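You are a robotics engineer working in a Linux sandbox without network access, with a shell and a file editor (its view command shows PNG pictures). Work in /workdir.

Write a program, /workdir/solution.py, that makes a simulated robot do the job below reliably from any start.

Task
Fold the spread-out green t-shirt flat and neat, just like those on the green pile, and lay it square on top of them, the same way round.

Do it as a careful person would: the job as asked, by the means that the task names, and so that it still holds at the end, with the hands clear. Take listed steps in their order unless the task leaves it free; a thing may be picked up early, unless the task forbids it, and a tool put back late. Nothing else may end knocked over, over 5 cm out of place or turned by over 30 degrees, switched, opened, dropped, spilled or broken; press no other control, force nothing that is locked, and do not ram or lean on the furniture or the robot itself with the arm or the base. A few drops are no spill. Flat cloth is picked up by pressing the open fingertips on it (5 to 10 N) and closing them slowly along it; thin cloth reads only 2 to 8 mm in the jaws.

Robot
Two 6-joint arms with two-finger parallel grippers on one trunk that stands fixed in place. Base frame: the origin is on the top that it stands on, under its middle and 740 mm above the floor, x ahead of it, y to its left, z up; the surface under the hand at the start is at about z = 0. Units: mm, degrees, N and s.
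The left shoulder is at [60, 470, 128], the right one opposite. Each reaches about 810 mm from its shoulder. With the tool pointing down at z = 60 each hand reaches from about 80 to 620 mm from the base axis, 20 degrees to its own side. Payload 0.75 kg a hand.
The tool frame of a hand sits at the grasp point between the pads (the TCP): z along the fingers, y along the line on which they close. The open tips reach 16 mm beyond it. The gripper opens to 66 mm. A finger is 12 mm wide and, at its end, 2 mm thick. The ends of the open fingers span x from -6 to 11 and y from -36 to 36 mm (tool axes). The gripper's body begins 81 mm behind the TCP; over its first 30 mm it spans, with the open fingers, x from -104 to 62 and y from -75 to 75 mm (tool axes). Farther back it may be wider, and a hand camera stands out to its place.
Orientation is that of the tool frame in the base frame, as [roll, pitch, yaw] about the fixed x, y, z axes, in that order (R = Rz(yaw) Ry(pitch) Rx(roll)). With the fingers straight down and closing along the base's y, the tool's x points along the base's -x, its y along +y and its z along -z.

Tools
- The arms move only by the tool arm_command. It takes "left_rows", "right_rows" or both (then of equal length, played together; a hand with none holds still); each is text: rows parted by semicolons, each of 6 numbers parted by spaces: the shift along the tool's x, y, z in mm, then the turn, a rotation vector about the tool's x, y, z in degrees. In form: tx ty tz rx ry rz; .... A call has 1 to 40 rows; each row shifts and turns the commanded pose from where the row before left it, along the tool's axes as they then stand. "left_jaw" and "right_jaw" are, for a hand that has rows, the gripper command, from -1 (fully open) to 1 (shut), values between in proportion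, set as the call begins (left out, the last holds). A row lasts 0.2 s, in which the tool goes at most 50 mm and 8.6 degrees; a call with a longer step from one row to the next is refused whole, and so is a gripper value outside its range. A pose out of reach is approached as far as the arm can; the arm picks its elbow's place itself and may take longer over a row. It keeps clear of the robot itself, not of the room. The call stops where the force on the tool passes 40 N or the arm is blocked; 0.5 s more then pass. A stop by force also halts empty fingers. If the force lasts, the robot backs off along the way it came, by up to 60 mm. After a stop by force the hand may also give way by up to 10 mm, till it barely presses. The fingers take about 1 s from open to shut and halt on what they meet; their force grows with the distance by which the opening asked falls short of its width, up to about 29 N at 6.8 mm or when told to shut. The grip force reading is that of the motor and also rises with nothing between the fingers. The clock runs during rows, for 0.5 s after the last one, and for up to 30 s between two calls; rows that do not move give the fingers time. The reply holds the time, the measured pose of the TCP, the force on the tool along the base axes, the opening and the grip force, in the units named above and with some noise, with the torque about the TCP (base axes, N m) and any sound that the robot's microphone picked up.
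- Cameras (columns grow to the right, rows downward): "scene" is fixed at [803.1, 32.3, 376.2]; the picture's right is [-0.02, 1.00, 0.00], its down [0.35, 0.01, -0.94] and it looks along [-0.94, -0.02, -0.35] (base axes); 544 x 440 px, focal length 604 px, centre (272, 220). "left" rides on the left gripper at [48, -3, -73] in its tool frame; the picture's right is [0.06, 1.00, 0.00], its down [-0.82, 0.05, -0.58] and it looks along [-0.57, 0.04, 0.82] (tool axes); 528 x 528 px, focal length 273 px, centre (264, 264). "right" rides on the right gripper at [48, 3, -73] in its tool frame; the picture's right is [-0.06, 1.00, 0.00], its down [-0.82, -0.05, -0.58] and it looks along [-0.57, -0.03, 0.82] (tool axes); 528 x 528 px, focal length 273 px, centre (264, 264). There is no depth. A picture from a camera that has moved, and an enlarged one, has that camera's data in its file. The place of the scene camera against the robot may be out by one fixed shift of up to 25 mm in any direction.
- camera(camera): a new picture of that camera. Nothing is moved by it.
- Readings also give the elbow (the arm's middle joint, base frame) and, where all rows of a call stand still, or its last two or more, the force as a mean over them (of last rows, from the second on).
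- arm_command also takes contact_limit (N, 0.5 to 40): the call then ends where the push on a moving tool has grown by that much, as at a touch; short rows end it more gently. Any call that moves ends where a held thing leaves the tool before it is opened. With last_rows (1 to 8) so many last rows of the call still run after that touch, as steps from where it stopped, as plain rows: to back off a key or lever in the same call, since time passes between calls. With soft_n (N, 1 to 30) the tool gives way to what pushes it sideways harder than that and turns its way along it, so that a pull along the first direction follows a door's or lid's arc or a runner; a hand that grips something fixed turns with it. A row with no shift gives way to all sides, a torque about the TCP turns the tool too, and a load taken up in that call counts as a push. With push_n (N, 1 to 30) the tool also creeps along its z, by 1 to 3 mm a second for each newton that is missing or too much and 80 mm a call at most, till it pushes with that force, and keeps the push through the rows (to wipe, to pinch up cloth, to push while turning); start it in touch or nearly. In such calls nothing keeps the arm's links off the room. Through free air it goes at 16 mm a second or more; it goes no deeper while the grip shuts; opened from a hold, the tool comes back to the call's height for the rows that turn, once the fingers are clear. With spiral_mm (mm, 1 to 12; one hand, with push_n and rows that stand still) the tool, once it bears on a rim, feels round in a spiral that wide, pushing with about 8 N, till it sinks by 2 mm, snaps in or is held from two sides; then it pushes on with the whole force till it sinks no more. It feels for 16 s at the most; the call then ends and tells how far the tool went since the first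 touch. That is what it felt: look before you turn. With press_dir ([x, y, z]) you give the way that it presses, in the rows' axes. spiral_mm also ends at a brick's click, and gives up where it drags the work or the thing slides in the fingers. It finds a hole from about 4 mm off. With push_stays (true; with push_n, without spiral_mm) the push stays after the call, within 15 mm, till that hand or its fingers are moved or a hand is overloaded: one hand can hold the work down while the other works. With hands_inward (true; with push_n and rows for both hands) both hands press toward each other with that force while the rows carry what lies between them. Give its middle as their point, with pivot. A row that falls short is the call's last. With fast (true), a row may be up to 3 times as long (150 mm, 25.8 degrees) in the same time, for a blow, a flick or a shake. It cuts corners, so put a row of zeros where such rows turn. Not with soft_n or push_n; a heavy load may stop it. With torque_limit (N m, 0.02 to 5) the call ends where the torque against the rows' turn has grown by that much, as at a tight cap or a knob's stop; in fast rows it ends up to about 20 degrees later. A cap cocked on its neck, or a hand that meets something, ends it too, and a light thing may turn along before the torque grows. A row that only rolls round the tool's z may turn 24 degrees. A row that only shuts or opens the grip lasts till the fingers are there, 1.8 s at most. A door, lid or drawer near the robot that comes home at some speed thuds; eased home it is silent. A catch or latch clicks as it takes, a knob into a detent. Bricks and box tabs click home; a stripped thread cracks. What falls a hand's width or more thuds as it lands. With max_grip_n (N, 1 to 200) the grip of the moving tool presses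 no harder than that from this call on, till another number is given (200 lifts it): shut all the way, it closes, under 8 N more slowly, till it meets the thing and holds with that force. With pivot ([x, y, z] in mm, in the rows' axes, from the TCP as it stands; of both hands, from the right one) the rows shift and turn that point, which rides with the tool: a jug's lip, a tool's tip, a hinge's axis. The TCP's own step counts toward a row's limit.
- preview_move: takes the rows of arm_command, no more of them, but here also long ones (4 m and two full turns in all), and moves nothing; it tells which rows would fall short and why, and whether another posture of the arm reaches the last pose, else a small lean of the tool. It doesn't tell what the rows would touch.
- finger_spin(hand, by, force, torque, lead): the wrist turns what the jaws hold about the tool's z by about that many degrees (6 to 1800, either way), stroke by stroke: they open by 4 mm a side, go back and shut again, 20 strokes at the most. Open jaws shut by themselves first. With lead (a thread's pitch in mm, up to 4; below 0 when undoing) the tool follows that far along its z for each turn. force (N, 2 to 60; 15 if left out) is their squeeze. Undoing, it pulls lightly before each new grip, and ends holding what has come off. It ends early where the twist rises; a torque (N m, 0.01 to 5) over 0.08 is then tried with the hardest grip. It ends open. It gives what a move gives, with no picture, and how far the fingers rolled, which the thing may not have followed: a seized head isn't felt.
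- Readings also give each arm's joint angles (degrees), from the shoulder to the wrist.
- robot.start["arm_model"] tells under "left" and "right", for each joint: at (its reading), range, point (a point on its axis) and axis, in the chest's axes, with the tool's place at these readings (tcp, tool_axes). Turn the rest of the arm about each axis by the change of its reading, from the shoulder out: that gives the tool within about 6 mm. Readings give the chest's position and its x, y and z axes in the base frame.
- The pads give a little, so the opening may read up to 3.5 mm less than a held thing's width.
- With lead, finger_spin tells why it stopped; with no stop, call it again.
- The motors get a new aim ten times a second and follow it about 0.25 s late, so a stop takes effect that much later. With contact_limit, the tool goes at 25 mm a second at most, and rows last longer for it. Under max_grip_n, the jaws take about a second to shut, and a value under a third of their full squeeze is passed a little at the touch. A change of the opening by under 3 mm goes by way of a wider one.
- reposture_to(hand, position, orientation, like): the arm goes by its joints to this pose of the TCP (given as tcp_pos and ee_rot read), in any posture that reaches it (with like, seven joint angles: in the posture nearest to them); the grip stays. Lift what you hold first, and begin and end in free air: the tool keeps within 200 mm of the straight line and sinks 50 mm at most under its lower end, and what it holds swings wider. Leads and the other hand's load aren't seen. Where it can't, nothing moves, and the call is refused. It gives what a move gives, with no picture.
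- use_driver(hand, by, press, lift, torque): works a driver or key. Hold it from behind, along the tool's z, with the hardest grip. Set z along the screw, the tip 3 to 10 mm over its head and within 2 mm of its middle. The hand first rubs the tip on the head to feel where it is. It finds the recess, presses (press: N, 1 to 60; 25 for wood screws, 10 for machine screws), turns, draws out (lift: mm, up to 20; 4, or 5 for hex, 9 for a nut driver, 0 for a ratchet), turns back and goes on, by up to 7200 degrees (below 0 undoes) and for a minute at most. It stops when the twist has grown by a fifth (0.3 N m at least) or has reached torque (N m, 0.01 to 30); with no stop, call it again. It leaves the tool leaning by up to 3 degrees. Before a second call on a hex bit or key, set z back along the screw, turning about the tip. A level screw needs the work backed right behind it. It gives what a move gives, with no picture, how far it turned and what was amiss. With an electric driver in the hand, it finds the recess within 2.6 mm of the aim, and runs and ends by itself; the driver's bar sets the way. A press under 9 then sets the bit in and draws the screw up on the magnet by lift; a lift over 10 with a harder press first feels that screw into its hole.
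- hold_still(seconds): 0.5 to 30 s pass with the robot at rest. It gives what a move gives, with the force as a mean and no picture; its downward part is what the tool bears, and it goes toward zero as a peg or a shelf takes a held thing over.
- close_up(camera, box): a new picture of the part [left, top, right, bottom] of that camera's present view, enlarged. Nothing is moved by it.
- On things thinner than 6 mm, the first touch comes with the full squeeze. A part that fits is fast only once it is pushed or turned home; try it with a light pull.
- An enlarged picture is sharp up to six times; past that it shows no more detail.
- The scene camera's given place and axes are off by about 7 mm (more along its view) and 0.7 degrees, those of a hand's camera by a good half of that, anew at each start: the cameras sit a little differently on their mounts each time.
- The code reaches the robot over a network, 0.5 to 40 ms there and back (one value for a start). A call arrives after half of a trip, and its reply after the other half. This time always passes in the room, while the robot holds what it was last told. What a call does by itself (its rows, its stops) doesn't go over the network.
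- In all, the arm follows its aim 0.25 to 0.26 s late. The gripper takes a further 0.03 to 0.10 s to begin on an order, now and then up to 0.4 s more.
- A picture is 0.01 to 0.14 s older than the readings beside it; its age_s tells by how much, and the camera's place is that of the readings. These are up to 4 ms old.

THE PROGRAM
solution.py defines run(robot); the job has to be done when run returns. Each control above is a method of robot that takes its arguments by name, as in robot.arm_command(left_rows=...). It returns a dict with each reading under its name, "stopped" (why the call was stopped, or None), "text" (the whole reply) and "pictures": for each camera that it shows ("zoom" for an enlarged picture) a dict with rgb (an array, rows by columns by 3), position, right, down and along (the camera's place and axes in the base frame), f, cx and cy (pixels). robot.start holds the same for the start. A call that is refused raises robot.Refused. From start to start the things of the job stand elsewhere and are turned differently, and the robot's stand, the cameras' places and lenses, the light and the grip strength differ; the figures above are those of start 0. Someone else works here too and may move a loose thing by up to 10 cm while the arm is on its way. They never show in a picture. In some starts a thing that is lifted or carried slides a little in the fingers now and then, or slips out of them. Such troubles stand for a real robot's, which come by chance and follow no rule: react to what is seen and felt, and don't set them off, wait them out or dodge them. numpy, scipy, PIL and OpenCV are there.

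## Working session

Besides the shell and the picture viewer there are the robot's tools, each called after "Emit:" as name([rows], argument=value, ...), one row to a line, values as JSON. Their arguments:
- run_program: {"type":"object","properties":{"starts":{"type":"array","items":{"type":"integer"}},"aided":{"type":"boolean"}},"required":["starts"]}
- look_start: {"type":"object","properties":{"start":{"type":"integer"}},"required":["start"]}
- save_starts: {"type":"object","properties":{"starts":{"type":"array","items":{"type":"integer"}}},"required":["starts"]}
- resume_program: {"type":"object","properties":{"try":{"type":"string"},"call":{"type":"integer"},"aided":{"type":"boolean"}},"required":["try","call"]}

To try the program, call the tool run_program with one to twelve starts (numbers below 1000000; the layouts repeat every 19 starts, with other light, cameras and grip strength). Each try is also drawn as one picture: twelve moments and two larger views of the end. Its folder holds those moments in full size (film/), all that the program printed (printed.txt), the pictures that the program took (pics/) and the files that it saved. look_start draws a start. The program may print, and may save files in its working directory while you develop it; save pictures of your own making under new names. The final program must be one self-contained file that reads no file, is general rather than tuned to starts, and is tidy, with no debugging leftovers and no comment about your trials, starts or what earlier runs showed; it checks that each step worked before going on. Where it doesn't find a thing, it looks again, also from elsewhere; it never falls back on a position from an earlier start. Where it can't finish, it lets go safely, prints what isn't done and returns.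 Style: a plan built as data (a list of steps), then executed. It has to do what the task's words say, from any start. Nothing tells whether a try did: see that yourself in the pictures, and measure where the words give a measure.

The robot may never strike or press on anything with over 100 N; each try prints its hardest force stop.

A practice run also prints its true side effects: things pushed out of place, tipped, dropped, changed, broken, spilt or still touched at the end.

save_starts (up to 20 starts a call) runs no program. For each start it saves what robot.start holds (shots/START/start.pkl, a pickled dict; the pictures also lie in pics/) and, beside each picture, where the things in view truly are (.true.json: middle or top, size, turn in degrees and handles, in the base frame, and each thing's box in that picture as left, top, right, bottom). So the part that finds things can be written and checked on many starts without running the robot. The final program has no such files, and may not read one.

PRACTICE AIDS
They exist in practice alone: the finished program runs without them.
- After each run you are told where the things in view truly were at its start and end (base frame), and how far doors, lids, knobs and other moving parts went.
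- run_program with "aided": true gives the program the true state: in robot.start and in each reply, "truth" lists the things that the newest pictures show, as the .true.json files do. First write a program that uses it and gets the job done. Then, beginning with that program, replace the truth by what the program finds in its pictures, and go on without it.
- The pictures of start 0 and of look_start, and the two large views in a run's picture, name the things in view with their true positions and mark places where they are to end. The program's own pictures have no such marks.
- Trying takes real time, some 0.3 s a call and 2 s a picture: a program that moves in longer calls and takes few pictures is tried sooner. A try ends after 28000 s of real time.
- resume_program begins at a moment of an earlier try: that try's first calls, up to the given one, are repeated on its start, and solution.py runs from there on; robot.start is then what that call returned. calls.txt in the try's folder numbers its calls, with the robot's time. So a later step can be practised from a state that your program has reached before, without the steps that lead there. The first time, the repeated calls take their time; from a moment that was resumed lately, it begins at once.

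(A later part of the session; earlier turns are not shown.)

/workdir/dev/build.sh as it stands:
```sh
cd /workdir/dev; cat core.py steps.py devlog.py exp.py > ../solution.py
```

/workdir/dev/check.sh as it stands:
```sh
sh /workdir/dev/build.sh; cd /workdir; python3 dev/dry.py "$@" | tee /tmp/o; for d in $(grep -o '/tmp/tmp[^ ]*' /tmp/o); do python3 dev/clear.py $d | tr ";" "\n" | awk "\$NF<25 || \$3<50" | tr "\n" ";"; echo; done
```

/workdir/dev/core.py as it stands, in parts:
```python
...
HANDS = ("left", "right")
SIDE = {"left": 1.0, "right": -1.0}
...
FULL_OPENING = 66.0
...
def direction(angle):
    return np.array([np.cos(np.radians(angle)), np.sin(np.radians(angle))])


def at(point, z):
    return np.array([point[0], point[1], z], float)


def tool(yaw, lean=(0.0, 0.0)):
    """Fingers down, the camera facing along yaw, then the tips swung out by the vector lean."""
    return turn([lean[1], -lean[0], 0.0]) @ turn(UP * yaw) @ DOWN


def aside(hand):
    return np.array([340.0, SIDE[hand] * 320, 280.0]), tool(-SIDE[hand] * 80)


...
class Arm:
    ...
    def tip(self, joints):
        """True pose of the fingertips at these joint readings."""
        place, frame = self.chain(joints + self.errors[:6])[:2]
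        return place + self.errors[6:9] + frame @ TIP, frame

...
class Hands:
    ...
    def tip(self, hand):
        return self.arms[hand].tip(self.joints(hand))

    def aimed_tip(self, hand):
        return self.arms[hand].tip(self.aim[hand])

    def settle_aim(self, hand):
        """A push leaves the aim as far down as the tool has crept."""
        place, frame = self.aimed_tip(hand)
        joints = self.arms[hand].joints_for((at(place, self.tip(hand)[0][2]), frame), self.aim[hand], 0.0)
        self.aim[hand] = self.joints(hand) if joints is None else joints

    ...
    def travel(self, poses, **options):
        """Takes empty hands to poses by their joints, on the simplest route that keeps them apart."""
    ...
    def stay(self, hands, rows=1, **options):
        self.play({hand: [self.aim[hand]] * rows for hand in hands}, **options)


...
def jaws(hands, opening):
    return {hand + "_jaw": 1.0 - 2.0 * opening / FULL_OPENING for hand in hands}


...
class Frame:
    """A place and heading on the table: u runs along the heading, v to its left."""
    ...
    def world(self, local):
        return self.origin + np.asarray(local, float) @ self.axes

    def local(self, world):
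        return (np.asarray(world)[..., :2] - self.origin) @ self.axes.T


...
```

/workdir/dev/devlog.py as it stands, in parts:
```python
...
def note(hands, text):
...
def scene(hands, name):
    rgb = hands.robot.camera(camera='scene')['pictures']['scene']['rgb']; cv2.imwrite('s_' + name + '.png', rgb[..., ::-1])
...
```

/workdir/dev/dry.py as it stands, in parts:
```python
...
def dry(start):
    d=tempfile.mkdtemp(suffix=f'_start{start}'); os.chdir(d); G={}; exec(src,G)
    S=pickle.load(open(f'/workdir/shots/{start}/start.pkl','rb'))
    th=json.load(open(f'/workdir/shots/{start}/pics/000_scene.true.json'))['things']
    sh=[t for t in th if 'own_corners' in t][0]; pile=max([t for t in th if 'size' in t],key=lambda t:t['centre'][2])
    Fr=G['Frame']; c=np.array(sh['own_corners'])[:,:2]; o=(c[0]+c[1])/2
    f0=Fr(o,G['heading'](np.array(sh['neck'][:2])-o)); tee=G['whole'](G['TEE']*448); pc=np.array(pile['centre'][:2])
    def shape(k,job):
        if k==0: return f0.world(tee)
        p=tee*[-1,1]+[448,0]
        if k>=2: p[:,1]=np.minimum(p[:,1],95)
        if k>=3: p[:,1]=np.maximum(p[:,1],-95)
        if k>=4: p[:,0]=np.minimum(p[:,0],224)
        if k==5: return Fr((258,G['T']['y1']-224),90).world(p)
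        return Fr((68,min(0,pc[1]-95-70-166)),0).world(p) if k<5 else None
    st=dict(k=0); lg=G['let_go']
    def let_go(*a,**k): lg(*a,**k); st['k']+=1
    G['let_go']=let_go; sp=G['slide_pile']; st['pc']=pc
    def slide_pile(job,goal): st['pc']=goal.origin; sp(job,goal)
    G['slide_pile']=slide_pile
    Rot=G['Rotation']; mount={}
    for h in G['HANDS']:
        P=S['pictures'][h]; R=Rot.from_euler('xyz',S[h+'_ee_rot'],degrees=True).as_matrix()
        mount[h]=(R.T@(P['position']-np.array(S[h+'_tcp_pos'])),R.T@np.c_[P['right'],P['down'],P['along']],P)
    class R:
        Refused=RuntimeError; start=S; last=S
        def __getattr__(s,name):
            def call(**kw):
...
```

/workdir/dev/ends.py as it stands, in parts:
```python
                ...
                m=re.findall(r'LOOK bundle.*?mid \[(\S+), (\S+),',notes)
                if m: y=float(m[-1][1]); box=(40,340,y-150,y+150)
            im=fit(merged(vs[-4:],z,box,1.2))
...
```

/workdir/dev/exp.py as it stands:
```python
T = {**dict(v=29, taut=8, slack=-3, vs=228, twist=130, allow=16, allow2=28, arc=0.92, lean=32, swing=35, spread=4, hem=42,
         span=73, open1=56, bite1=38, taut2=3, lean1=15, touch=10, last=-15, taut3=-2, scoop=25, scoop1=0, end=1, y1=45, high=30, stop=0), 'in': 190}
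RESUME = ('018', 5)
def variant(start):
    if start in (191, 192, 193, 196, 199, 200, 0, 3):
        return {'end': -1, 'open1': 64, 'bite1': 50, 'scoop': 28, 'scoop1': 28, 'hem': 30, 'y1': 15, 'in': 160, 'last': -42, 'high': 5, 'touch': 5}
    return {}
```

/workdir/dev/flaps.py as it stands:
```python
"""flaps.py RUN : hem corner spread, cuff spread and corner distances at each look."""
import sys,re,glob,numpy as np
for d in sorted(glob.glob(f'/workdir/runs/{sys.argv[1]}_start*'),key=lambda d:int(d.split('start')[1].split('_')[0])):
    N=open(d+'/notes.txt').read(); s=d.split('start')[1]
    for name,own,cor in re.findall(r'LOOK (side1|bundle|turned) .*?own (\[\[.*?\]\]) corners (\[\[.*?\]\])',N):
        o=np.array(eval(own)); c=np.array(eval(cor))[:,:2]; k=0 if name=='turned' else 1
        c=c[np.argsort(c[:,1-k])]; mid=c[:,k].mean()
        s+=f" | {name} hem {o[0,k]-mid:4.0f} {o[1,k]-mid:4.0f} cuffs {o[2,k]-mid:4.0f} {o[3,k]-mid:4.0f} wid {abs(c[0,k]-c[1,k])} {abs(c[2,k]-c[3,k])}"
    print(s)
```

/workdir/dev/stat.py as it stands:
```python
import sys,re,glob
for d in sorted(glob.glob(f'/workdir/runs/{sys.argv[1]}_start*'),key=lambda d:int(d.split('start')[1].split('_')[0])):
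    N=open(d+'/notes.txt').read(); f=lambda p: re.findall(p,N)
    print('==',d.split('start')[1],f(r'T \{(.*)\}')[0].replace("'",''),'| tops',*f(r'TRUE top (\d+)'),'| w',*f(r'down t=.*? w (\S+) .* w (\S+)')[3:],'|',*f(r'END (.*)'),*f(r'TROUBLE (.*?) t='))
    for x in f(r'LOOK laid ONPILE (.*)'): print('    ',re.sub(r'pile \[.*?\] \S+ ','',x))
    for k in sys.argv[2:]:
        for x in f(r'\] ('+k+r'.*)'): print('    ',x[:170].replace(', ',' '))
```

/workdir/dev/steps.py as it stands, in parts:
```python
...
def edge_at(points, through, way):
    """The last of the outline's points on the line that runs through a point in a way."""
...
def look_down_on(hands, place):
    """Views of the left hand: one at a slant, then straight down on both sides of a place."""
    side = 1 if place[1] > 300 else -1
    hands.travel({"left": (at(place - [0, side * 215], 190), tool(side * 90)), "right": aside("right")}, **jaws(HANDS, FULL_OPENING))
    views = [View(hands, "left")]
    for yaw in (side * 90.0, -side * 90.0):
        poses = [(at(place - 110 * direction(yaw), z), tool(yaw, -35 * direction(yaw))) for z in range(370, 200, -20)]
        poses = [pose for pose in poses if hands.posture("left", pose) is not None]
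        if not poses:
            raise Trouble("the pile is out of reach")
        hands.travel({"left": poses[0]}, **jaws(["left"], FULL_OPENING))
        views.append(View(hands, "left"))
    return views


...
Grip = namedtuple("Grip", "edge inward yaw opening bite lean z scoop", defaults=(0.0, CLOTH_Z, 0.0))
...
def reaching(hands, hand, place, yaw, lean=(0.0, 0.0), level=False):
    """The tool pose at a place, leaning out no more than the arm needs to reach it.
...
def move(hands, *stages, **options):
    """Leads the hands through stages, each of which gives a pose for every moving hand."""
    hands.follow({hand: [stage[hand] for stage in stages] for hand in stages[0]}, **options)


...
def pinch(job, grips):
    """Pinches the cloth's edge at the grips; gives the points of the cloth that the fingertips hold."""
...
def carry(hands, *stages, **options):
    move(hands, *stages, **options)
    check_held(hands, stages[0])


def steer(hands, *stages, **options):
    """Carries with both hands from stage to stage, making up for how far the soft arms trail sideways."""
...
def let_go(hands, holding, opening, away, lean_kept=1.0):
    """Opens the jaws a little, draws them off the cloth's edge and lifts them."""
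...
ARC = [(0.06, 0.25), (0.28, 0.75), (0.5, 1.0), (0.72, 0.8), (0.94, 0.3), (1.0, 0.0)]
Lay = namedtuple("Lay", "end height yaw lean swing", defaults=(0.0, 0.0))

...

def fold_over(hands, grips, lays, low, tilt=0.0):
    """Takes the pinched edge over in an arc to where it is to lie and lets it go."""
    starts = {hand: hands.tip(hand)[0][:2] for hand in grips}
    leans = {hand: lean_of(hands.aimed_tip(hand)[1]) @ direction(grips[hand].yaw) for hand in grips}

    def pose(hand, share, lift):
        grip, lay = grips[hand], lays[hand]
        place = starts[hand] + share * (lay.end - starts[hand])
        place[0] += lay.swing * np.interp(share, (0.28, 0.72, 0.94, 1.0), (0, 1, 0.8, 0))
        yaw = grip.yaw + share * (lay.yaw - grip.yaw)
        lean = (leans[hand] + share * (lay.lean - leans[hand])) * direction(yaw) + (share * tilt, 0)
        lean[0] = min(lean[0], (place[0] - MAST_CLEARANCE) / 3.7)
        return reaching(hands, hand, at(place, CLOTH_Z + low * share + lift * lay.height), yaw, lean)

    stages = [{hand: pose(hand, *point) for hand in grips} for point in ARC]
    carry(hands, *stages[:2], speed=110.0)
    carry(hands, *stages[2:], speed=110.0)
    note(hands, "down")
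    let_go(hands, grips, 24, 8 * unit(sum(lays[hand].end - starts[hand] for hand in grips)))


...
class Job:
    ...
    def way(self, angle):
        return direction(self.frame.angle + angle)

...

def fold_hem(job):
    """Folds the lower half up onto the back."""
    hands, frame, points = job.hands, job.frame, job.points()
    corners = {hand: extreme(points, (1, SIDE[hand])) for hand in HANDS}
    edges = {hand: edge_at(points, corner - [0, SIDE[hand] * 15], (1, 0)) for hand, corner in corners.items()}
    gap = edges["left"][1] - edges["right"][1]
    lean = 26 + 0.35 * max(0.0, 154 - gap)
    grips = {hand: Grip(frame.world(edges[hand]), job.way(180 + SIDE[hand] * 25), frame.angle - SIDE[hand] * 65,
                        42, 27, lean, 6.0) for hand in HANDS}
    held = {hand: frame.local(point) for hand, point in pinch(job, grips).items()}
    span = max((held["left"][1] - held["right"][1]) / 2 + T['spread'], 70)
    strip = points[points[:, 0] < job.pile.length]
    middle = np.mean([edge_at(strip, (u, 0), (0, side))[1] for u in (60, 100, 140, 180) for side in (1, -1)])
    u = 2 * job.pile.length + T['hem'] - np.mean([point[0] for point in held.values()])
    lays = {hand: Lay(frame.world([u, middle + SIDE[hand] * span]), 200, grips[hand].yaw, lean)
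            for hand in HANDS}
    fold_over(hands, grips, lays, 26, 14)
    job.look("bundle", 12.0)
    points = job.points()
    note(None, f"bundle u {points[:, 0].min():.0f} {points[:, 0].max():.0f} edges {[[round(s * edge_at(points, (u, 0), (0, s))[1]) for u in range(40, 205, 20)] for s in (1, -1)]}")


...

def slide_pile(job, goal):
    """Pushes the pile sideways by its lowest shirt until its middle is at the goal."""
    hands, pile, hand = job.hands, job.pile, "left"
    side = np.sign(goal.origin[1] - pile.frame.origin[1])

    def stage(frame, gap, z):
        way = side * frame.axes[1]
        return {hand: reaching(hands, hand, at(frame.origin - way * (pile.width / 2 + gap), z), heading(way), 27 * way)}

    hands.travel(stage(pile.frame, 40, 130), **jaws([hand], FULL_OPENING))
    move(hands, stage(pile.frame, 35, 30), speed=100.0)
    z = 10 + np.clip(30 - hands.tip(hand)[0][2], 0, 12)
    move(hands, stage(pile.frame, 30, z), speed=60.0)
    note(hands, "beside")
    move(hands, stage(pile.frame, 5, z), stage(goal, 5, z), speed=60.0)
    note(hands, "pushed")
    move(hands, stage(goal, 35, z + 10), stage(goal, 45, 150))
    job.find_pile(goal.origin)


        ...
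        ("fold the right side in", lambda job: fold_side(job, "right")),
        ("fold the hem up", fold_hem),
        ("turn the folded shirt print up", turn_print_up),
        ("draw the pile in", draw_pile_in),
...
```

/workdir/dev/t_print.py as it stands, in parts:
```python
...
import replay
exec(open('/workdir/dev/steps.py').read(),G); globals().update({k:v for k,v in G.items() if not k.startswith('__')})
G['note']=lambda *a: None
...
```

View /workdir/pics/t.png

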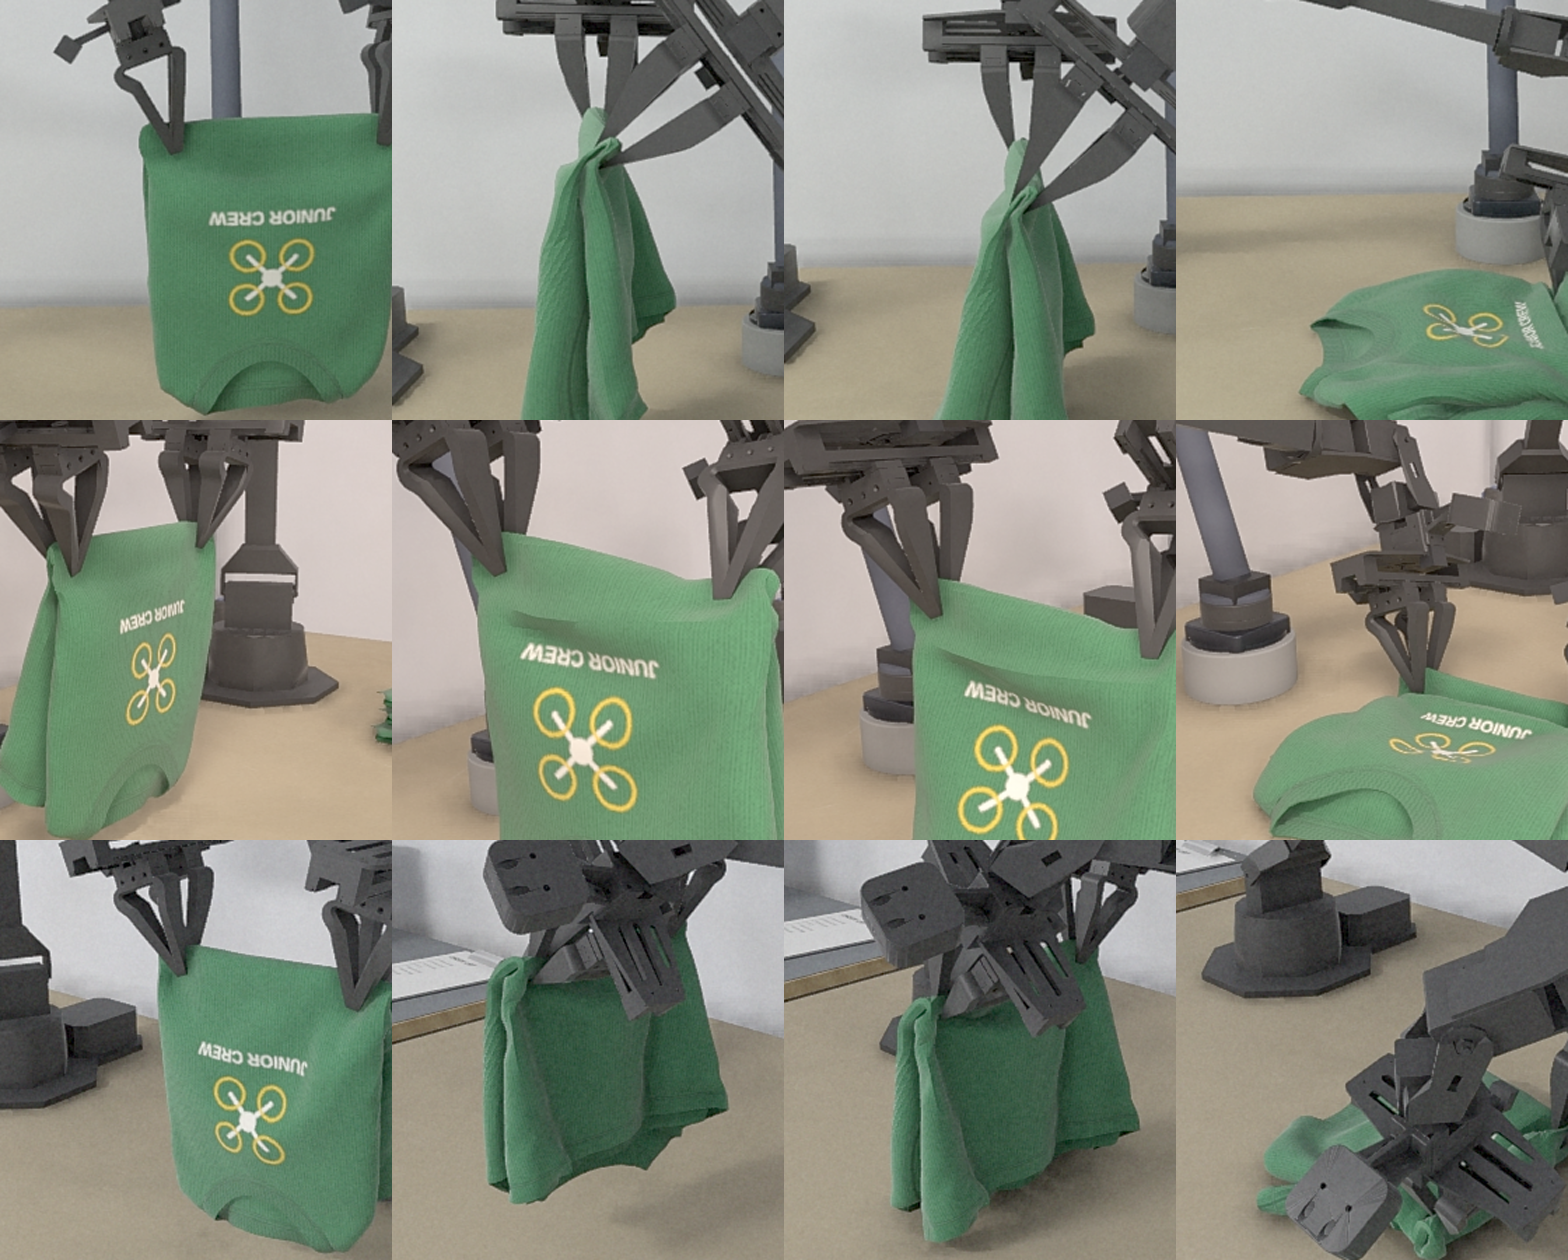

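```bash
cd /workdir && cp dev/steps.py dev/steps_v10.py && python3 - <<'E'
p='dev/steps.py'; s=open(p).read()
s=s.replace("def fold_over(hands, grips, lays, low, tilt=0.0):","def fold_over(hands, grips, lays, low, arc=ARC):")
s=s.replace(" * direction(yaw) + (share * tilt, 0)\n"," * direction(yaw)\n").replace("for point in ARC]","for point in arc]")
s=s.replace('''Lay = namedtuple''','''ROLL = [(0.06, 0.22), (0.28, 0.7), (0.5, 1.0), (0.72, 0.68), (0.92, 0.24), (1.0, 0.0)]
Lay = namedtuple''')
a=s.index("def fold_hem(job)"); b=s.index("def slide_pile")
s=s[:a]+'''def middle_line(points, stations):
    return np.mean([edge_at(points, (u, 0), (0, side))[1] for u in stations for side in (1, -1)])


def fold_top(job):
    """Folds the upper half over the lower one, which brings the print and the collar on top."""
    hands, frame, points = job.hands, job.frame, job.points()
    middle, lower = middle_line(points, (60, 100, 140)), middle_line(points, job.length - np.array([60, 100, 140]))
    grips = {hand: Grip(frame.world(edge_at(points, (0, middle + SIDE[hand] * T['sv']), (-1, 0))), job.way(0), frame.angle - SIDE[hand] * 85,
                        T['sopen'], T['sbite'], 30, 6.0) for hand in HANDS}
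    held = {hand: frame.local(point) for hand, point in pinch(job, grips).items()}
    span = (held["left"][1] - held["right"][1]) / 2 + T['spread']
    end = 2 * job.pile.length + T['top']
    lays = {hand: Lay(frame.world([end - held[hand][0] - T['gather'], lower + SIDE[hand] * span]), 200, grips[hand].yaw, 30) for hand in HANDS}
    fold_over(hands, grips, lays, 26, ROLL if T['roll'] else ARC)
    job.frame = Frame(frame.world([end, lower]), frame.angle + 180)
    job.look("bundle", 12.0)
    note(None, f"bundle u {job.points()[:, 0].min():.0f} {job.points()[:, 0].max():.0f}")


class Tow:
    """Both hands pinch the ends of the cross fold."""

    def __init__(self, job, line, facing):
        """With the left hand to the left of a frame turned by line against the shirt's, and the cameras facing that much further."""
        hands, frame, points = job.hands, job.frame, job.points()
        self.hands, self.line, self.facing, self.length = hands, line, facing, np.ptp(points[:, 0])
        middle = middle_line(points, points[:, 0].max() - np.array([40, 60, 80]))
        self.grips = {hand: Grip(frame.world(edge_at(points, (0, middle + SIDE[hand] * direction(line)[0] * T['span']), (1, 0))), job.way(180),
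                                 frame.angle + line + facing, T['open1'], T['bite1'], 22.0 if SIDE[hand] * facing < 0 else -12.0, 12.0, T['scoop'])
                      for hand in HANDS}
        pinch(job, self.grips)
        tips = [hands.tip(hand)[0][:2] for hand in HANDS]
        self.span = np.linalg.norm(tips[0] - tips[1]) / 2
        self.start = Frame(np.mean(tips, 0), frame.angle)

    def stage(self, place, angle, z, lean=0.0, taut=None):
        line = Frame(place, angle + self.line)
        yaw, span = line.angle + self.facing, self.span + (T['taut2'] if taut is None else taut)
        return {hand: reaching(self.hands, hand, at(line.world([0, SIDE[hand] * span]), z), yaw,
                               grip.lean * direction(yaw) - lean * direction(angle)) for hand, grip in self.grips.items()}

    def lift(self, z):
        start = self.start
        carry(self.hands, self.stage(start.origin, start.angle, 40, taut=0), self.stage(start.world([-0.35 * z, 0]), start.angle, 0.7 * z),
              self.stage(start.world([-0.7 * z, 0]), start.angle, z), speed=130.0)

    def lay(self, target, level):
        steer(self.hands, self.stage(target.world([T['last'] - 30, 0]), target.angle, level + 60, T['lean1']),
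              self.stage(target.world([T['last'], 0]), target.angle, level + 26, T['lean1'], T['taut3']), speed=110.0)
        note(self.hands, "down")
        let_go(self.hands, HANDS, 44, 20 * target.axes[0], 0.8)


def turn_sideways(job):
    hands, target = job.hands, Frame((258, 45), 90)
    if T['turn'] == 'spin':
        length = np.ptp(job.points()[:, 0])
        centre, goal = np.array(cv2.minAreaRect(np.float32(job.outline))[0]), np.array([200.0, -30.0])
        hands.travel({"left": (at(centre, 90), tool(-90)), "right": aside("right")}, **jaws(HANDS, FULL_OPENING))
        move(hands, {"left": (at(centre, 25), tool(-90))}, speed=60.0)
        press = dict(push_n=5.0)
        hands.stay(["left"], 8, **press)
        hands.settle_aim("left")
        note(hands, "spin")
        z = hands.aimed_tip("left")[0][2]
        move(hands, *[{"left": (at(centre + k / 30 * (goal - centre), z), tool(-90 + k / 30 * (360 - job.frame.angle % 360)))} for k in range(1, 31)], **press)
        hands.settle_aim("left")
        note(hands, "spin")
        move(hands, {"left": (at(goal, 120), tool(90))})
        job.frame = Frame(goal - [length / 2, 0], 0)
    else:
        tow = Tow(job, -180, 90)
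        start = tow.start
        if T['turn'] == 'flat':
            carry(hands, tow.stage(start.origin, start.angle, 26, taut=0), tow.stage(start.world([15, 0]), start.angle, 26), speed=60.0)
            a, b = start.world([15, 0]), target.world([-35, 0])
            carry(hands, *[tow.stage(a + (b - a) * k, start.angle + k * (target.angle - 5 - start.angle), 26) for k in np.arange(1, 21) / 20], speed=60.0)
            steer(hands, tow.stage(target.world([T['last'], 0]), target.angle, 24, 0, T['taut3']), speed=60.0)
            note(hands, "down")
            let_go(hands, HANDS, 44, 20 * target.axes[0], 0.8)
        else:
            z = tow.length - T['trail']
            tow.lift(z)
            scene(hands, 'h0')
            carry(hands, tow.stage((340, -90), 175, z), tow.stage((295, -115), 135, z), tow.stage((258, -115), 80, z), speed=100.0)
            scene(hands, 'h1')
            carry(hands, tow.stage((258, -60), 88, 0.7 * z), speed=100.0)
            tow.lay(target, 0.0)
        job.frame = Frame(target.world([-tow.length, 0]), target.angle)
    job.look("turned", 14.0)


def tow_onto_pile(job):
    hands, pile = job.hands, job.pile
    tow = Tow(job, 0, -90)
    target = Frame(pile.frame.world([pile.length / 2, 0]), pile.frame.angle)
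    near = -pile.length
    z = tow.length - T['trail'] if T['half'] else tow.length + 30
    tow.lift(z)
    before = target.world([near - 50, 0])
    lifted = tow.start.world([-0.7 * z, 0])
    beside = np.array([before[0], pile.frame.origin[1] - 170])
    over = 0 if T['half'] else pile.top
    carry(hands, tow.stage((lifted + beside) / 2, (tow.start.angle + target.angle) / 2, z + over), tow.stage(beside, target.angle - 5, z + over),
          tow.stage(before, target.angle, z + over), speed=100.0)
    scene(hands, 'h2')
    z = min(z, tow.length - 20)
    steer(hands, tow.stage(before + [5, 0], target.angle, z), tow.stage(target.world([near + 30, 0]), target.angle, z),
          tow.stage(target.world([near + 110, 0]), target.angle, pile.top + 85), speed=90.0)
    scene(hands, 'h3')
    tow.lay(target, pile.top)


'''+s[b:]
import re
s=re.sub(r"    hang_and_turn\(job, T\['end'\], Frame\(pile.*\n","    tow_onto_pile(job)\n",s)
s=s.replace('''("fold the hem up", fold_hem),
        ("turn the folded shirt print up", turn_print_up),''','''("fold the upper half over", fold_top),
        ("turn the folded shirt sideways", turn_sideways),''')
open(p,'w').write(s)
open('dev/exp.py','w').write('''T = {**dict(v=29, taut=8, slack=-3, vs=228, twist=130, allow=16, allow2=28, arc=0.92, lean=32, swing=35, spread=4,
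         span=73, open1=56, bite1=38, taut2=3, lean1=15, last=-15, taut3=-2, scoop=25, stop=0,
         sv=76, sopen=50, sbite=34, top=50, gather=12, roll=1, turn='half', half=1, trail=75), 'in': 190}
RESUME = ('018', 5)
def variant(start):
    k = (start - 191) % 12
    return dict(turn=('flat', 'half', 'flat', 'half', 'spin', 'flat')[k % 6], half=int(k not in (2, 3, 5)), roll=int(k < 6 or k == 7))
''')
p='dev/dry.py'; s=open(p).read()
a=s.index("        if k>=4:"); b=s.index("        return Fr((68")
s=s[:a]+'''        if k==4: p[:,0]=np.maximum(490-p[:,0],262); p=p[::-1]
        if k==5:
            p[:,0]=np.minimum(p[:,0],224)
            return (Fr((88,-30),0) if G['T']['turn']=='spin' else Fr((258,45-224),90)).world(p)
'''+s[b:]
s=s.replace("    G['slide_pile']=slide_pile","""    G['slide_pile']=slide_pile; lk=G['Job'].look
    def look(job,name,*a):
        if name=='turned': st['k']=5
        lk(job,name,*a)
    G['Job'].look=look""")
s=s.replace("shots/{start}/","shots/{start%19}/")
open(p,'w').write(s)
E
sh dev/check.sh 191 192 193 195 199 2>&1 | sed 's/.* 79: pole [0-9]* arms [0-9]*;//'
```

```text
191 /tmp/tmpi5ftc_rf_start191 [197] LOOK end t=306.1
192 /tmp/tmpny7ijj6y_start192 [201] LOOK end t=308.3
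193 /tmp/tmpra95tzz6_start193 [197] LOOK end t=311.3
TROUBLE turn the folded shirt sideways the left hand cannot reach [441.   1.  90.]
195 /tmp/tmpn95yjtci_start195 [108] TROUBLE the left hand cannot reach [441. 1. 90.] t=154.1
199 /tmp/tmpvfr1qpi4_start199 [197] LOOK end t=301.1
 89: pole 39 arms 101; 90: pole 38 arms 60; 93: pole 44 arms 60; 94: pole 45 arms 64; 95: pole 47 arms 68; 96: pole 47 arms 68; 97: pole 47 arms 68; 98: pole 47 arms 68; 103: pole 269 arms 11;
 89: pole 41 arms 102; 90: pole 39 arms 61; 93: pole 45 arms 62; 94: pole 46 arms 66; 95: pole 48 arms 70; 96: pole 48 arms 70; 97: pole 48 arms 70; 98: pole 48 arms 70; 103: pole 269 arms 13; 121: pole 96 arms 19; 171: pole 41 arms 49;
 89: pole 39 arms 101; 90: pole 38 arms 59; 93: pole 44 arms 59; 94: pole 46 arms 63; 95: pole 47 arms 67; 96: pole 47 arms 67; 97: pole 47 arms 67; 98: pole 47 arms 67; 103: pole 268 arms 10; 166: pole 43 arms 55; 167: pole 37 arms 51;
 89: pole 39 arms 101; 90: pole 39 arms 59; 93: pole 45 arms 59; 94: pole 46 arms 63; 95: pole 48 arms 67; 96: pole 48 arms 67; 97: pole 48 arms 67; 98: pole 48 arms 67; 103: pole 269 arms 11;
 90: pole 23 arms 59; 93: pole 30 arms 59; 94: pole 31 arms 63; 95: pole 32 arms 67; 96: pole 32 arms 67; 97: pole 32 arms 67; 98: pole 32 arms 67; 99: pole 39 arms 67; 103: pole 269 arms 10;
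```

```bash
cd /workdir && python3 - <<'E'
p='dev/steps.py'; s=open(p).read()
s=s.replace('''(at(centre, 90), tool(-90))''','''reaching(hands, "left", at(centre, 90), -50)''').replace('''(at(centre, 25), tool(-90))''','''reaching(hands, "left", at(centre, 25), -50)''')
s=s.replace('''(at(centre + k / 30 * (goal - centre), z), tool(-90 + k / 30 * (360 - job.frame.angle % 360)))''','''reaching(hands, "left", at(centre + (k / 30) ** 0.7 * (goal - centre), z), -50 - k / 30 * (job.frame.angle % 360))''')
s=s.replace('''(at(goal, 120), tool(90))''','''(at(goal, 120), tool(130))''')
open(p,'w').write(s)
E
sh dev/check.sh 195 201 196 2>&1 | sed 's/.* 98: pole [0-9]* arms [0-9]*;//'
```

```text
195 /tmp/tmpmr0b3esj_start195 [184] LOOK end t=286.0
201 /tmp/tmp6p37qxze_start201 [184] LOOK end t=287.2
196 /tmp/tmpba6oc0yj_start196 [197] LOOK end t=305.9
 103: pole 269 arms 11;
 103: pole 269 arms 12;
 103: pole 269 arms 11; 166: pole 44 arms 53;
```

Emit:
run_program(starts=[191,192,193,194,195,196,197,198,199,200,201,202], aided=true)

```text
start 191: the program ran to its end; ended at 345 s after 197 calls; force stops 0; side effects: none; picture: runs/034_start191/film.png
truly, at the start (base frame, mm): green t-shirt middle [282.0, 20.0, 2.0], its own corners (two of the hem, then the upper outer ends) [[21.0, 135.0, 2.0], [90.0, -190.0, 2.0], [446.0, -203.0, 3.0], [342.0, 291.0, 3.0]], the middle of its top edge [481.0, 62.0, 2.0], 100% lying open; folded green t-shirt middle [374.0, 459.0, 52.0], turned 90.0 degrees; folded green t-shirt middle [368.0, 465.0, 31.0], turned 91.0 degrees; folded green t-shirt middle [365.0, 461.0, 10.0], turned 89.0 degrees
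truly, at the end (base frame, mm): green t-shirt middle [388.0, 456.0, 75.0], its own corners (two of the hem, then the upper outer ends) [[286.0, 414.0, 71.0], [288.0, 500.0, 80.0], [350.0, 482.0, 67.0], [367.0, 364.0, 77.0]], the middle of its top edge [291.0, 475.0, 70.0], 29% lying open; folded green t-shirt middle [372.0, 451.0, 52.0], turned 86.0 degrees; folded green t-shirt middle [363.0, 456.0, 31.0], turned 88.0 degrees; folded green t-shirt middle [362.0, 456.0, 10.0], turned 88.0 degrees

start 192: the program ran to its end; ended at 348 s after 201 calls; force stops 0; side effects: none; picture: runs/034_start192/film.png
truly, at the start (base frame, mm): green t-shirt middle [284.0, -69.0, 2.0], its own corners (two of the hem, then the upper outer ends) [[53.0, 99.0, 2.0], [52.0, -234.0, 2.0], [397.0, -322.0, 3.0], [400.0, 183.0, 3.0]], the middle of its top edge [487.0, -70.0, 2.0], 100% lying open; folded green t-shirt middle [324.0, 359.0, 52.0], turned 90.0 degrees; folded green t-shirt middle [318.0, 365.0, 31.0], turned 91.0 degrees; folded green t-shirt middle [315.0, 361.0, 10.0], turned 89.0 degrees
truly, at the end (base frame, mm): green t-shirt middle [341.0, 367.0, 73.0], its own corners (two of the hem, then the upper outer ends) [[226.0, 325.0, 73.0], [239.0, 421.0, 77.0], [309.0, 431.0, 72.0], [336.0, 259.0, 68.0]], the middle of its top edge [245.0, 382.0, 69.0], 30% lying open; folded green t-shirt middle [322.0, 355.0, 52.0], turned 87.0 degrees; folded green t-shirt middle [317.0, 362.0, 31.0], turned 88.0 degrees; folded green t-shirt middle [314.0, 362.0, 10.0], turned 88.0 degrees

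start 193: the program ran to its end; ended at 352 s after 197 calls; force stops 0; side effects: none; picture: runs/034_start193/film.png
truly, at the start (base frame, mm): green t-shirt middle [264.0, 73.0, 2.0], its own corners (two of the hem, then the upper outer ends) [[13.0, 209.0, 2.0], [56.0, -122.0, 2.0], [410.0, -163.0, 3.0], [346.0, 338.0, 3.0]], the middle of its top edge [465.0, 98.0, 2.0], 100% lying open; folded green t-shirt middle [324.0, 509.0, 52.0], turned 90.0 degrees; folded green t-shirt middle [318.0, 515.0, 31.0], turned 91.0 degrees; folded green t-shirt middle [315.0, 511.0, 10.0], turned 89.0 degrees
truly, at the end (base frame, mm): green t-shirt middle [339.0, 506.0, 75.0], its own corners (two of the hem, then the upper outer ends) [[254.0, 487.0, 73.0], [241.0, 554.0, 73.0], [306.0, 571.0, 71.0], [317.0, 407.0, 56.0]], the middle of its top edge [234.0, 523.0, 67.0], 27% lying open; folded green t-shirt middle [318.0, 502.0, 52.0], turned 87.0 degrees; folded green t-shirt middle [313.0, 508.0, 31.0], turned 88.0 degrees; folded green t-shirt middle [312.0, 508.0, 10.0], turned 88.0 degrees

start 194: the program ran to its end; ended at 361 s after 201 calls; force stops 0; side effects: none; picture: runs/034_start194/film.png
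truly, at the start (base frame, mm): green t-shirt middle [320.0, 83.0, 2.0], its own corners (two of the hem, then the upper outer ends) [[71.0, 221.0, 2.0], [110.0, -110.0, 2.0], [464.0, -154.0, 3.0], [404.0, 347.0, 3.0]], the middle of its top edge [522.0, 107.0, 2.0], 100% lying open; folded green t-shirt middle [374.0, 509.0, 52.0], turned 90.0 degrees; folded green t-shirt middle [368.0, 515.0, 31.0], turned 91.0 degrees; folded green t-shirt middle [365.0, 511.0, 10.0], turned 89.0 degrees
truly, at the end (base frame, mm): green t-shirt middle [390.0, 504.0, 75.0], its own corners (two of the hem, then the upper outer ends) [[304.0, 466.0, 71.0], [294.0, 537.0, 73.0], [352.0, 540.0, 70.0], [359.0, 425.0, 76.0]], the middle of its top edge [282.0, 519.0, 67.0], 28% lying open; folded green t-shirt middle [368.0, 502.0, 52.0], turned 87.0 degrees; folded green t-shirt middle [364.0, 506.0, 31.0], turned 88.0 degrees; folded green t-shirt middle [363.0, 506.0, 10.0], turned 88.0 degrees

start 195: the program ran to its end; ended at 323 s after 184 calls; force stops 0; side effects: none; picture: runs/034_start195/film.png
truly, at the start (base frame, mm): green t-shirt middle [316.0, -49.0, 2.0], its own corners (two of the hem, then the upper outer ends) [[90.0, 124.0, 2.0], [79.0, -208.0, 2.0], [423.0, -305.0, 3.0], [439.0, 199.0, 3.0]], the middle of its top edge [519.0, -56.0, 2.0], 100% lying open; folded green t-shirt middle [374.0, 359.0, 52.0], turned 90.0 degrees; folded green t-shirt middle [368.0, 365.0, 31.0], turned 91.0 degrees; folded green t-shirt middle [365.0, 361.0, 10.0], turned 89.0 degrees
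truly, at the end (base frame, mm): green t-shirt middle [371.0, 384.0, 70.0], its own corners (two of the hem, then the upper outer ends) [[287.0, 346.0, 71.0], [292.0, 449.0, 71.0], [378.0, 488.0, 22.0], [313.0, 296.0, 69.0]], the middle of its top edge [258.0, 383.0, 55.0], 33% lying open; folded green t-shirt middle [376.0, 364.0, 52.0], turned 82.0 degrees; folded green t-shirt middle [365.0, 368.0, 31.0], turned 88.0 degrees; folded green t-shirt middle [362.0, 364.0, 10.0], turned 88.0 degrees

start 196: the program ran to its end; ended at 267 s after 158 calls; force stops 0; side effects: ct pile was pushed out of place; picture: runs/034_start196/film.png
truly, at the start (base frame, mm): green t-shirt middle [320.0, -40.0, 2.0], its own corners (two of the hem, then the upper outer ends) [[80.0, 114.0, 2.0], [98.0, -219.0, 2.0], [449.0, -285.0, 3.0], [421.0, 219.0, 3.0]], the middle of its top edge [523.0, -28.0, 2.0], 100% lying open; folded green t-shirt middle [374.0, 359.0, 52.0], turned 90.0 degrees; folded green t-shirt middle [368.0, 365.0, 31.0], turned 91.0 degrees; folded green t-shirt middle [365.0, 361.0, 10.0], turned 89.0 degrees
truly, at the end (base frame, mm): green t-shirt middle [253.0, -46.0, 12.0], its own corners (two of the hem, then the upper outer ends) [[301.0, -139.0, 9.0], [194.0, -147.0, 13.0], [223.0, -78.0, 12.0], [268.0, -28.0, 5.0]], the middle of its top edge [235.0, -152.0, 8.0], 30% lying open; folded green t-shirt middle [368.0, 201.0, 52.0], turned 92.0 degrees; folded green t-shirt middle [362.0, 204.0, 31.0], turned 93.0 degrees; folded green t-shirt middle [358.0, 201.0, 10.0], turned 92.0 degrees
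TROUBLE lay the shirt on the pile the shirt has been moved

start 197: the program ran to its end; ended at 168 s after 98 calls; force stops 0; side effects: ct tee is still touched; picture: runs/034_start197/film.png
truly, at the start (base frame, mm): green t-shirt middle [297.0, -35.0, 2.0], its own corners (two of the hem, then the upper outer ends) [[64.0, 130.0, 2.0], [67.0, -203.0, 2.0], [414.0, -286.0, 3.0], [410.0, 218.0, 3.0]], the middle of its top edge [500.0, -33.0, 2.0], 100% lying open; folded green t-shirt middle [324.0, 409.0, 52.0], turned 90.0 degrees; folded green t-shirt middle [318.0, 415.0, 31.0], turned 91.0 degrees; folded green t-shirt middle [315.0, 411.0, 10.0], turned 89.0 degrees
truly, at the end (base frame, mm): green t-shirt middle [259.0, 3.0, 8.0], its own corners (two of the hem, then the upper outer ends) [[479.0, 50.0, 20.0], [482.0, -38.0, 15.0], [177.0, -13.0, 44.0], [172.0, -39.0, 12.0]], the middle of its top edge [61.0, -3.0, 2.0], 54% lying open; folded green t-shirt middle [315.0, 411.0, 10.0], turned 89.0 degrees; folded green t-shirt middle [324.0, 409.0, 52.0], turned 90.0 degrees; folded green t-shirt middle [318.0, 415.0, 31.0], turned 91.0 degrees
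TROUBLE fold the upper half over the left hand holds no cloth

start 198: the program ran to its end; ended at 344 s after 201 calls; force stops 0; side effects: none; picture: runs/034_start198/film.png
truly, at the start (base frame, mm): green t-shirt middle [314.0, -54.0, 2.0], its own corners (two of the hem, then the upper outer ends) [[71.0, 96.0, 2.0], [95.0, -236.0, 2.0], [447.0, -297.0, 3.0], [411.0, 206.0, 3.0]], the middle of its top edge [516.0, -39.0, 2.0], 100% lying open; folded green t-shirt middle [374.0, 409.0, 52.0], turned 90.0 degrees; folded green t-shirt middle [368.0, 415.0, 31.0], turned 91.0 degrees; folded green t-shirt middle [365.0, 411.0, 10.0], turned 89.0 degrees
truly, at the end (base frame, mm): green t-shirt middle [397.0, 407.0, 76.0], its own corners (two of the hem, then the upper outer ends) [[312.0, 358.0, 72.0], [314.0, 452.0, 71.0], [380.0, 479.0, 71.0], [363.0, 388.0, 67.0]], the middle of its top edge [288.0, 422.0, 66.0], 27% lying open; folded green t-shirt middle [380.0, 408.0, 52.0], turned 85.0 degrees; folded green t-shirt middle [373.0, 415.0, 31.0], turned 87.0 degrees; folded green t-shirt middle [371.0, 414.0, 10.0], turned 87.0 degrees

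start 199: the program ran to its end; ended at 332 s after 196 calls; force stops 0; side effects: none; picture: runs/034_start199/film.png
truly, at the start (base frame, mm): green t-shirt middle [324.0, -100.0, 2.0], its own corners (two of the hem, then the upper outer ends) [[108.0, 87.0, 2.0], [79.0, -245.0, 2.0], [415.0, -361.0, 3.0], [459.0, 141.0, 3.0]], the middle of its top edge [526.0, -118.0, 2.0], 100% lying open; folded green t-shirt middle [374.0, 309.0, 52.0], turned 90.0 degrees; folded green t-shirt middle [368.0, 315.0, 31.0], turned 91.0 degrees; folded green t-shirt middle [365.0, 311.0, 10.0], turned 89.0 degrees
truly, at the end (base frame, mm): green t-shirt middle [394.0, 305.0, 75.0], its own corners (two of the hem, then the upper outer ends) [[313.0, 255.0, 72.0], [319.0, 341.0, 77.0], [334.0, 352.0, 71.0], [380.0, 209.0, 62.0]], the middle of its top edge [283.0, 307.0, 64.0], 28% lying open; folded green t-shirt middle [385.0, 309.0, 52.0], turned 86.0 degrees; folded green t-shirt middle [372.0, 315.0, 31.0], turned 88.0 degrees; folded green t-shirt middle [368.0, 314.0, 10.0], turned 87.0 degrees

start 200: the program ran to its end; ended at 150 s after 90 calls; force stops 0; side effects: none; picture: runs/034_start200/film.png
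truly, at the start (base frame, mm): green t-shirt middle [297.0, 20.0, 2.0], its own corners (two of the hem, then the upper outer ends) [[61.0, 180.0, 2.0], [71.0, -153.0, 2.0], [419.0, -229.0, 3.0], [404.0, 276.0, 3.0]], the middle of its top edge [500.0, 26.0, 2.0], 100% lying open; folded green t-shirt middle [374.0, 409.0, 52.0], turned 90.0 degrees; folded green t-shirt middle [368.0, 415.0, 31.0], turned 91.0 degrees; folded green t-shirt middle [365.0, 411.0, 10.0], turned 89.0 degrees
truly, at the end (base frame, mm): green t-shirt middle [272.0, -12.0, 7.0], its own corners (two of the hem, then the upper outer ends) [[505.0, 69.0, 18.0], [482.0, -44.0, 19.0], [160.0, -5.0, 26.0], [208.0, -63.0, 13.0]], the middle of its top edge [77.0, -3.0, 2.0], 58% lying open
TROUBLE fold the upper half over a move was cut short (out of reach)

start 201: the program ran to its end; ended at 236 s after 137 calls; force stops 0; side effects: ct pile was pushed out of place; picture: runs/034_start201/film.png
truly, at the start (base frame, mm): green t-shirt middle [301.0, -2.0, 2.0], its own corners (two of the hem, then the upper outer ends) [[55.0, 141.0, 2.0], [87.0, -190.0, 2.0], [439.0, -243.0, 3.0], [391.0, 260.0, 3.0]], the middle of its top edge [503.0, 17.0, 2.0], 100% lying open; folded green t-shirt middle [374.0, 409.0, 52.0], turned 90.0 degrees; folded green t-shirt middle [368.0, 415.0, 31.0], turned 91.0 degrees; folded green t-shirt middle [365.0, 411.0, 10.0], turned 89.0 degrees
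truly, at the end (base frame, mm): green t-shirt middle [225.0, -21.0, 13.0], its own corners (two of the hem, then the upper outer ends) [[173.0, -73.0, 9.0], [150.0, 26.0, 12.0], [164.0, 40.0, 8.0], [223.0, -123.0, 14.0]], the middle of its top edge [102.0, -27.0, 2.0], 30% lying open; folded green t-shirt middle [377.0, 193.0, 52.0], turned 92.0 degrees; folded green t-shirt middle [370.0, 194.0, 31.0], turned 93.0 degrees; folded green t-shirt middle [366.0, 192.0, 10.0], turned 93.0 degrees
TROUBLE draw the pile in what was taken for the pile is not the size of a folded shirt

start 202: the program ran to its end; ended at 339 s after 197 calls; force stops 0; side effects: none; picture: runs/034_start202/film.png
truly, at the start (base frame, mm): green t-shirt middle [290.0, -15.0, 2.0], its own corners (two of the hem, then the upper outer ends) [[74.0, 172.0, 2.0], [45.0, -160.0, 2.0], [382.0, -276.0, 3.0], [426.0, 227.0, 3.0]], the middle of its top edge [492.0, -32.0, 2.0], 100% lying open; folded green t-shirt middle [374.0, 409.0, 52.0], turned 90.0 degrees; folded green t-shirt middle [368.0, 415.0, 31.0], turned 91.0 degrees; folded green t-shirt middle [365.0, 411.0, 10.0], turned 89.0 degrees
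truly, at the end (base frame, mm): green t-shirt middle [389.0, 402.0, 76.0], its own corners (two of the hem, then the upper outer ends) [[297.0, 378.0, 75.0], [316.0, 452.0, 74.0], [329.0, 434.0, 73.0], [350.0, 335.0, 71.0]], the middle of its top edge [283.0, 411.0, 64.0], 28% lying open; folded green t-shirt middle [384.0, 400.0, 52.0], turned 86.0 degrees; folded green t-shirt middle [368.0, 407.0, 31.0], turned 87.0 degrees; folded green t-shirt middle [367.0, 407.0, 10.0], turned 87.0 degrees
```

```bash
cd /workdir && python3 dev/stat.py 034 && python3 dev/flaps.py 034 | sed 's/| side1[^|]*//' && sed -i 's/box=(40,340,y-150,y+150)/x=float(m[-1][0]); box=(x-150,x+150,y-150,y+150)/' dev/ends.py && python3 dev/ends.py 034
```

```text
== 191 turn: flat, half: 1, roll: 1 | tops 26 40 34 42 39 39 | w ('6.6', '6.9') ('6.3', '5.7') | height 37.0 print shift [20.5 17.8] 
     top 103 neck [-82. 19.] corners [[107 -87] [108 84] [-92 95] [-81 -100]] hem [[-83 -43] [-86 45]] 
== 192 turn: half, half: 1, roll: 1 | tops 19 28 28 39 45 45 | w ('5.8', '6.7') ('6.1', '5.6') | height 33.0 print shift [19.9 27.2] 
     top 103 neck [-78. 21.] corners [[113 -73] [114 103] [-91 111] [-94 -89]] hem [[-95 -36] [-87 61]] 
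== 193 turn: flat, half: 0, roll: 1 | tops 22 37 40 53 41 41 | w ('5.7', '6.1') ('6.2', '4.0') | height 30.0 print shift [9.3 18.8] 
     top 101 neck [-85. 16.] corners [[119 -83] [113 87] [-79 108] [-71 -87]] hem [[-62 -19] [-79 48]] 
== 194 turn: half, half: 0, roll: 1 | tops 21 32 35 46 41 41 | w ('5.8', '7.0') ('6.5', '5.8') | height 36.0 print shift [10.4 16.8] 
     top 103 neck [-86. 13.] corners [[119 -79] [118 88] [-73 110] [-60 -108]] hem [[-61 -38] [-74 33]] 
== 195 turn: spin, half: 1, roll: 1 | tops 25 41 43 60 59 59 | w ('2.2', '1.9') | height 19.0 print shift [-24.7 17.9] 
     top 96 neck [-120. 3.] corners [[99 -61] [69 129] [-129 97] [-70 -116]] hem [[-87 -30] [-95 73]] 
== 196 turn: flat, half: 0, roll: 1 | tops 27 25 29 51 38 38 | w ('7.1', '6.7') | the shirt has been moved
== 197 turn: flat, half: 1, roll: 0 | tops 22 29 46 | w | the left hand holds no cloth
== 198 turn: half, half: 1, roll: 1 | tops 21 37 36 59 38 38 | w ('6.6', '5.7') ('6.0', '6.3') | height 32.0 print shift [11.2 12.2] 
     top 101 neck [-93. 6.] corners [[119 -83] [111 91] [-80 92] [-61 -110]] hem [[-64 -56] [-69 39]] 
== 199 turn: flat, half: 1, roll: 0 | tops 23 39 33 57 39 39 | w ('5.7', '6.5') ('5.7', '3.5') | height 28.0 print shift [0. 1.5] 
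     top 99 neck [-99. -10.] corners [[103 -87] [102 94] [-105 86] [-81 -109]] hem [[-69 -60] [-69 27]] 
== 200 turn: half, half: 1, roll: 0 | tops 38 35 34 | w | a move was cut short (out of reach)
== 201 turn: spin, half: 1, roll: 0 | tops 25 30 33 43 42 | w | what was taken for the pile is not the size of a folded shirt
== 202 turn: flat, half: 1, roll: 0 | tops 22 30 29 40 39 39 | w ('5.5', '6.2') ('5.9', '4.7') | height 37.0 print shift [7.6 1.9] 
     top 97 neck [-101. 5.] corners [[104 -83] [107 89] [-93 99] [-89 -92]] hem [[-86 -27] [-71 48]] 
191 | bundle hem   44  -38 cuffs  -31   91 wid 199 198 | turned hem   45  -37 cuffs  -29   91 wid 195 187
192 | bundle hem   61  -47 cuffs  -60  108 wid 199 198 | turned hem   60  -48 cuffs  -62  107 wid 202 187
193 | bundle hem   35  -39 cuffs  -66  112 wid 188 180 | turned hem   36  -35 cuffs  -60  117 wid 186 171
194 | bundle hem   44  -42 cuffs  -47   80 wid 198 181 | turned hem   52  -47 cuffs  -42   86 wid 213 184
195 | bundle hem   48  -46 cuffs -128   77 wid 204 194 | turned hem  -50  -88 cuffs  -66   -8 wid 144 156
196 | bundle hem   48  -56 cuffs  -28   21 wid 200 208 | turned hem   50  -58 cuffs  -28   16 wid 211 183
197 
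198 | bundle hem   48  -47 cuffs  -82   13 wid 201 205 | turned hem   46  -50 cuffs  -86    6 wid 178 185
199 | bundle hem   48  -32 cuffs  -48   94 wid 198 188 | turned hem   60  -30 cuffs  -41  103 wid 179 177
200 
201 | bundle hem   50  -58 cuffs  -68  110 wid 198 174 | turned hem  -45  -68 cuffs  -54    5 wid 209 208
202 | bundle hem   37  -31 cuffs  -26   68 wid 197 168 | turned hem   33  -38 cuffs  -29   71 wid 176 177
ok
```

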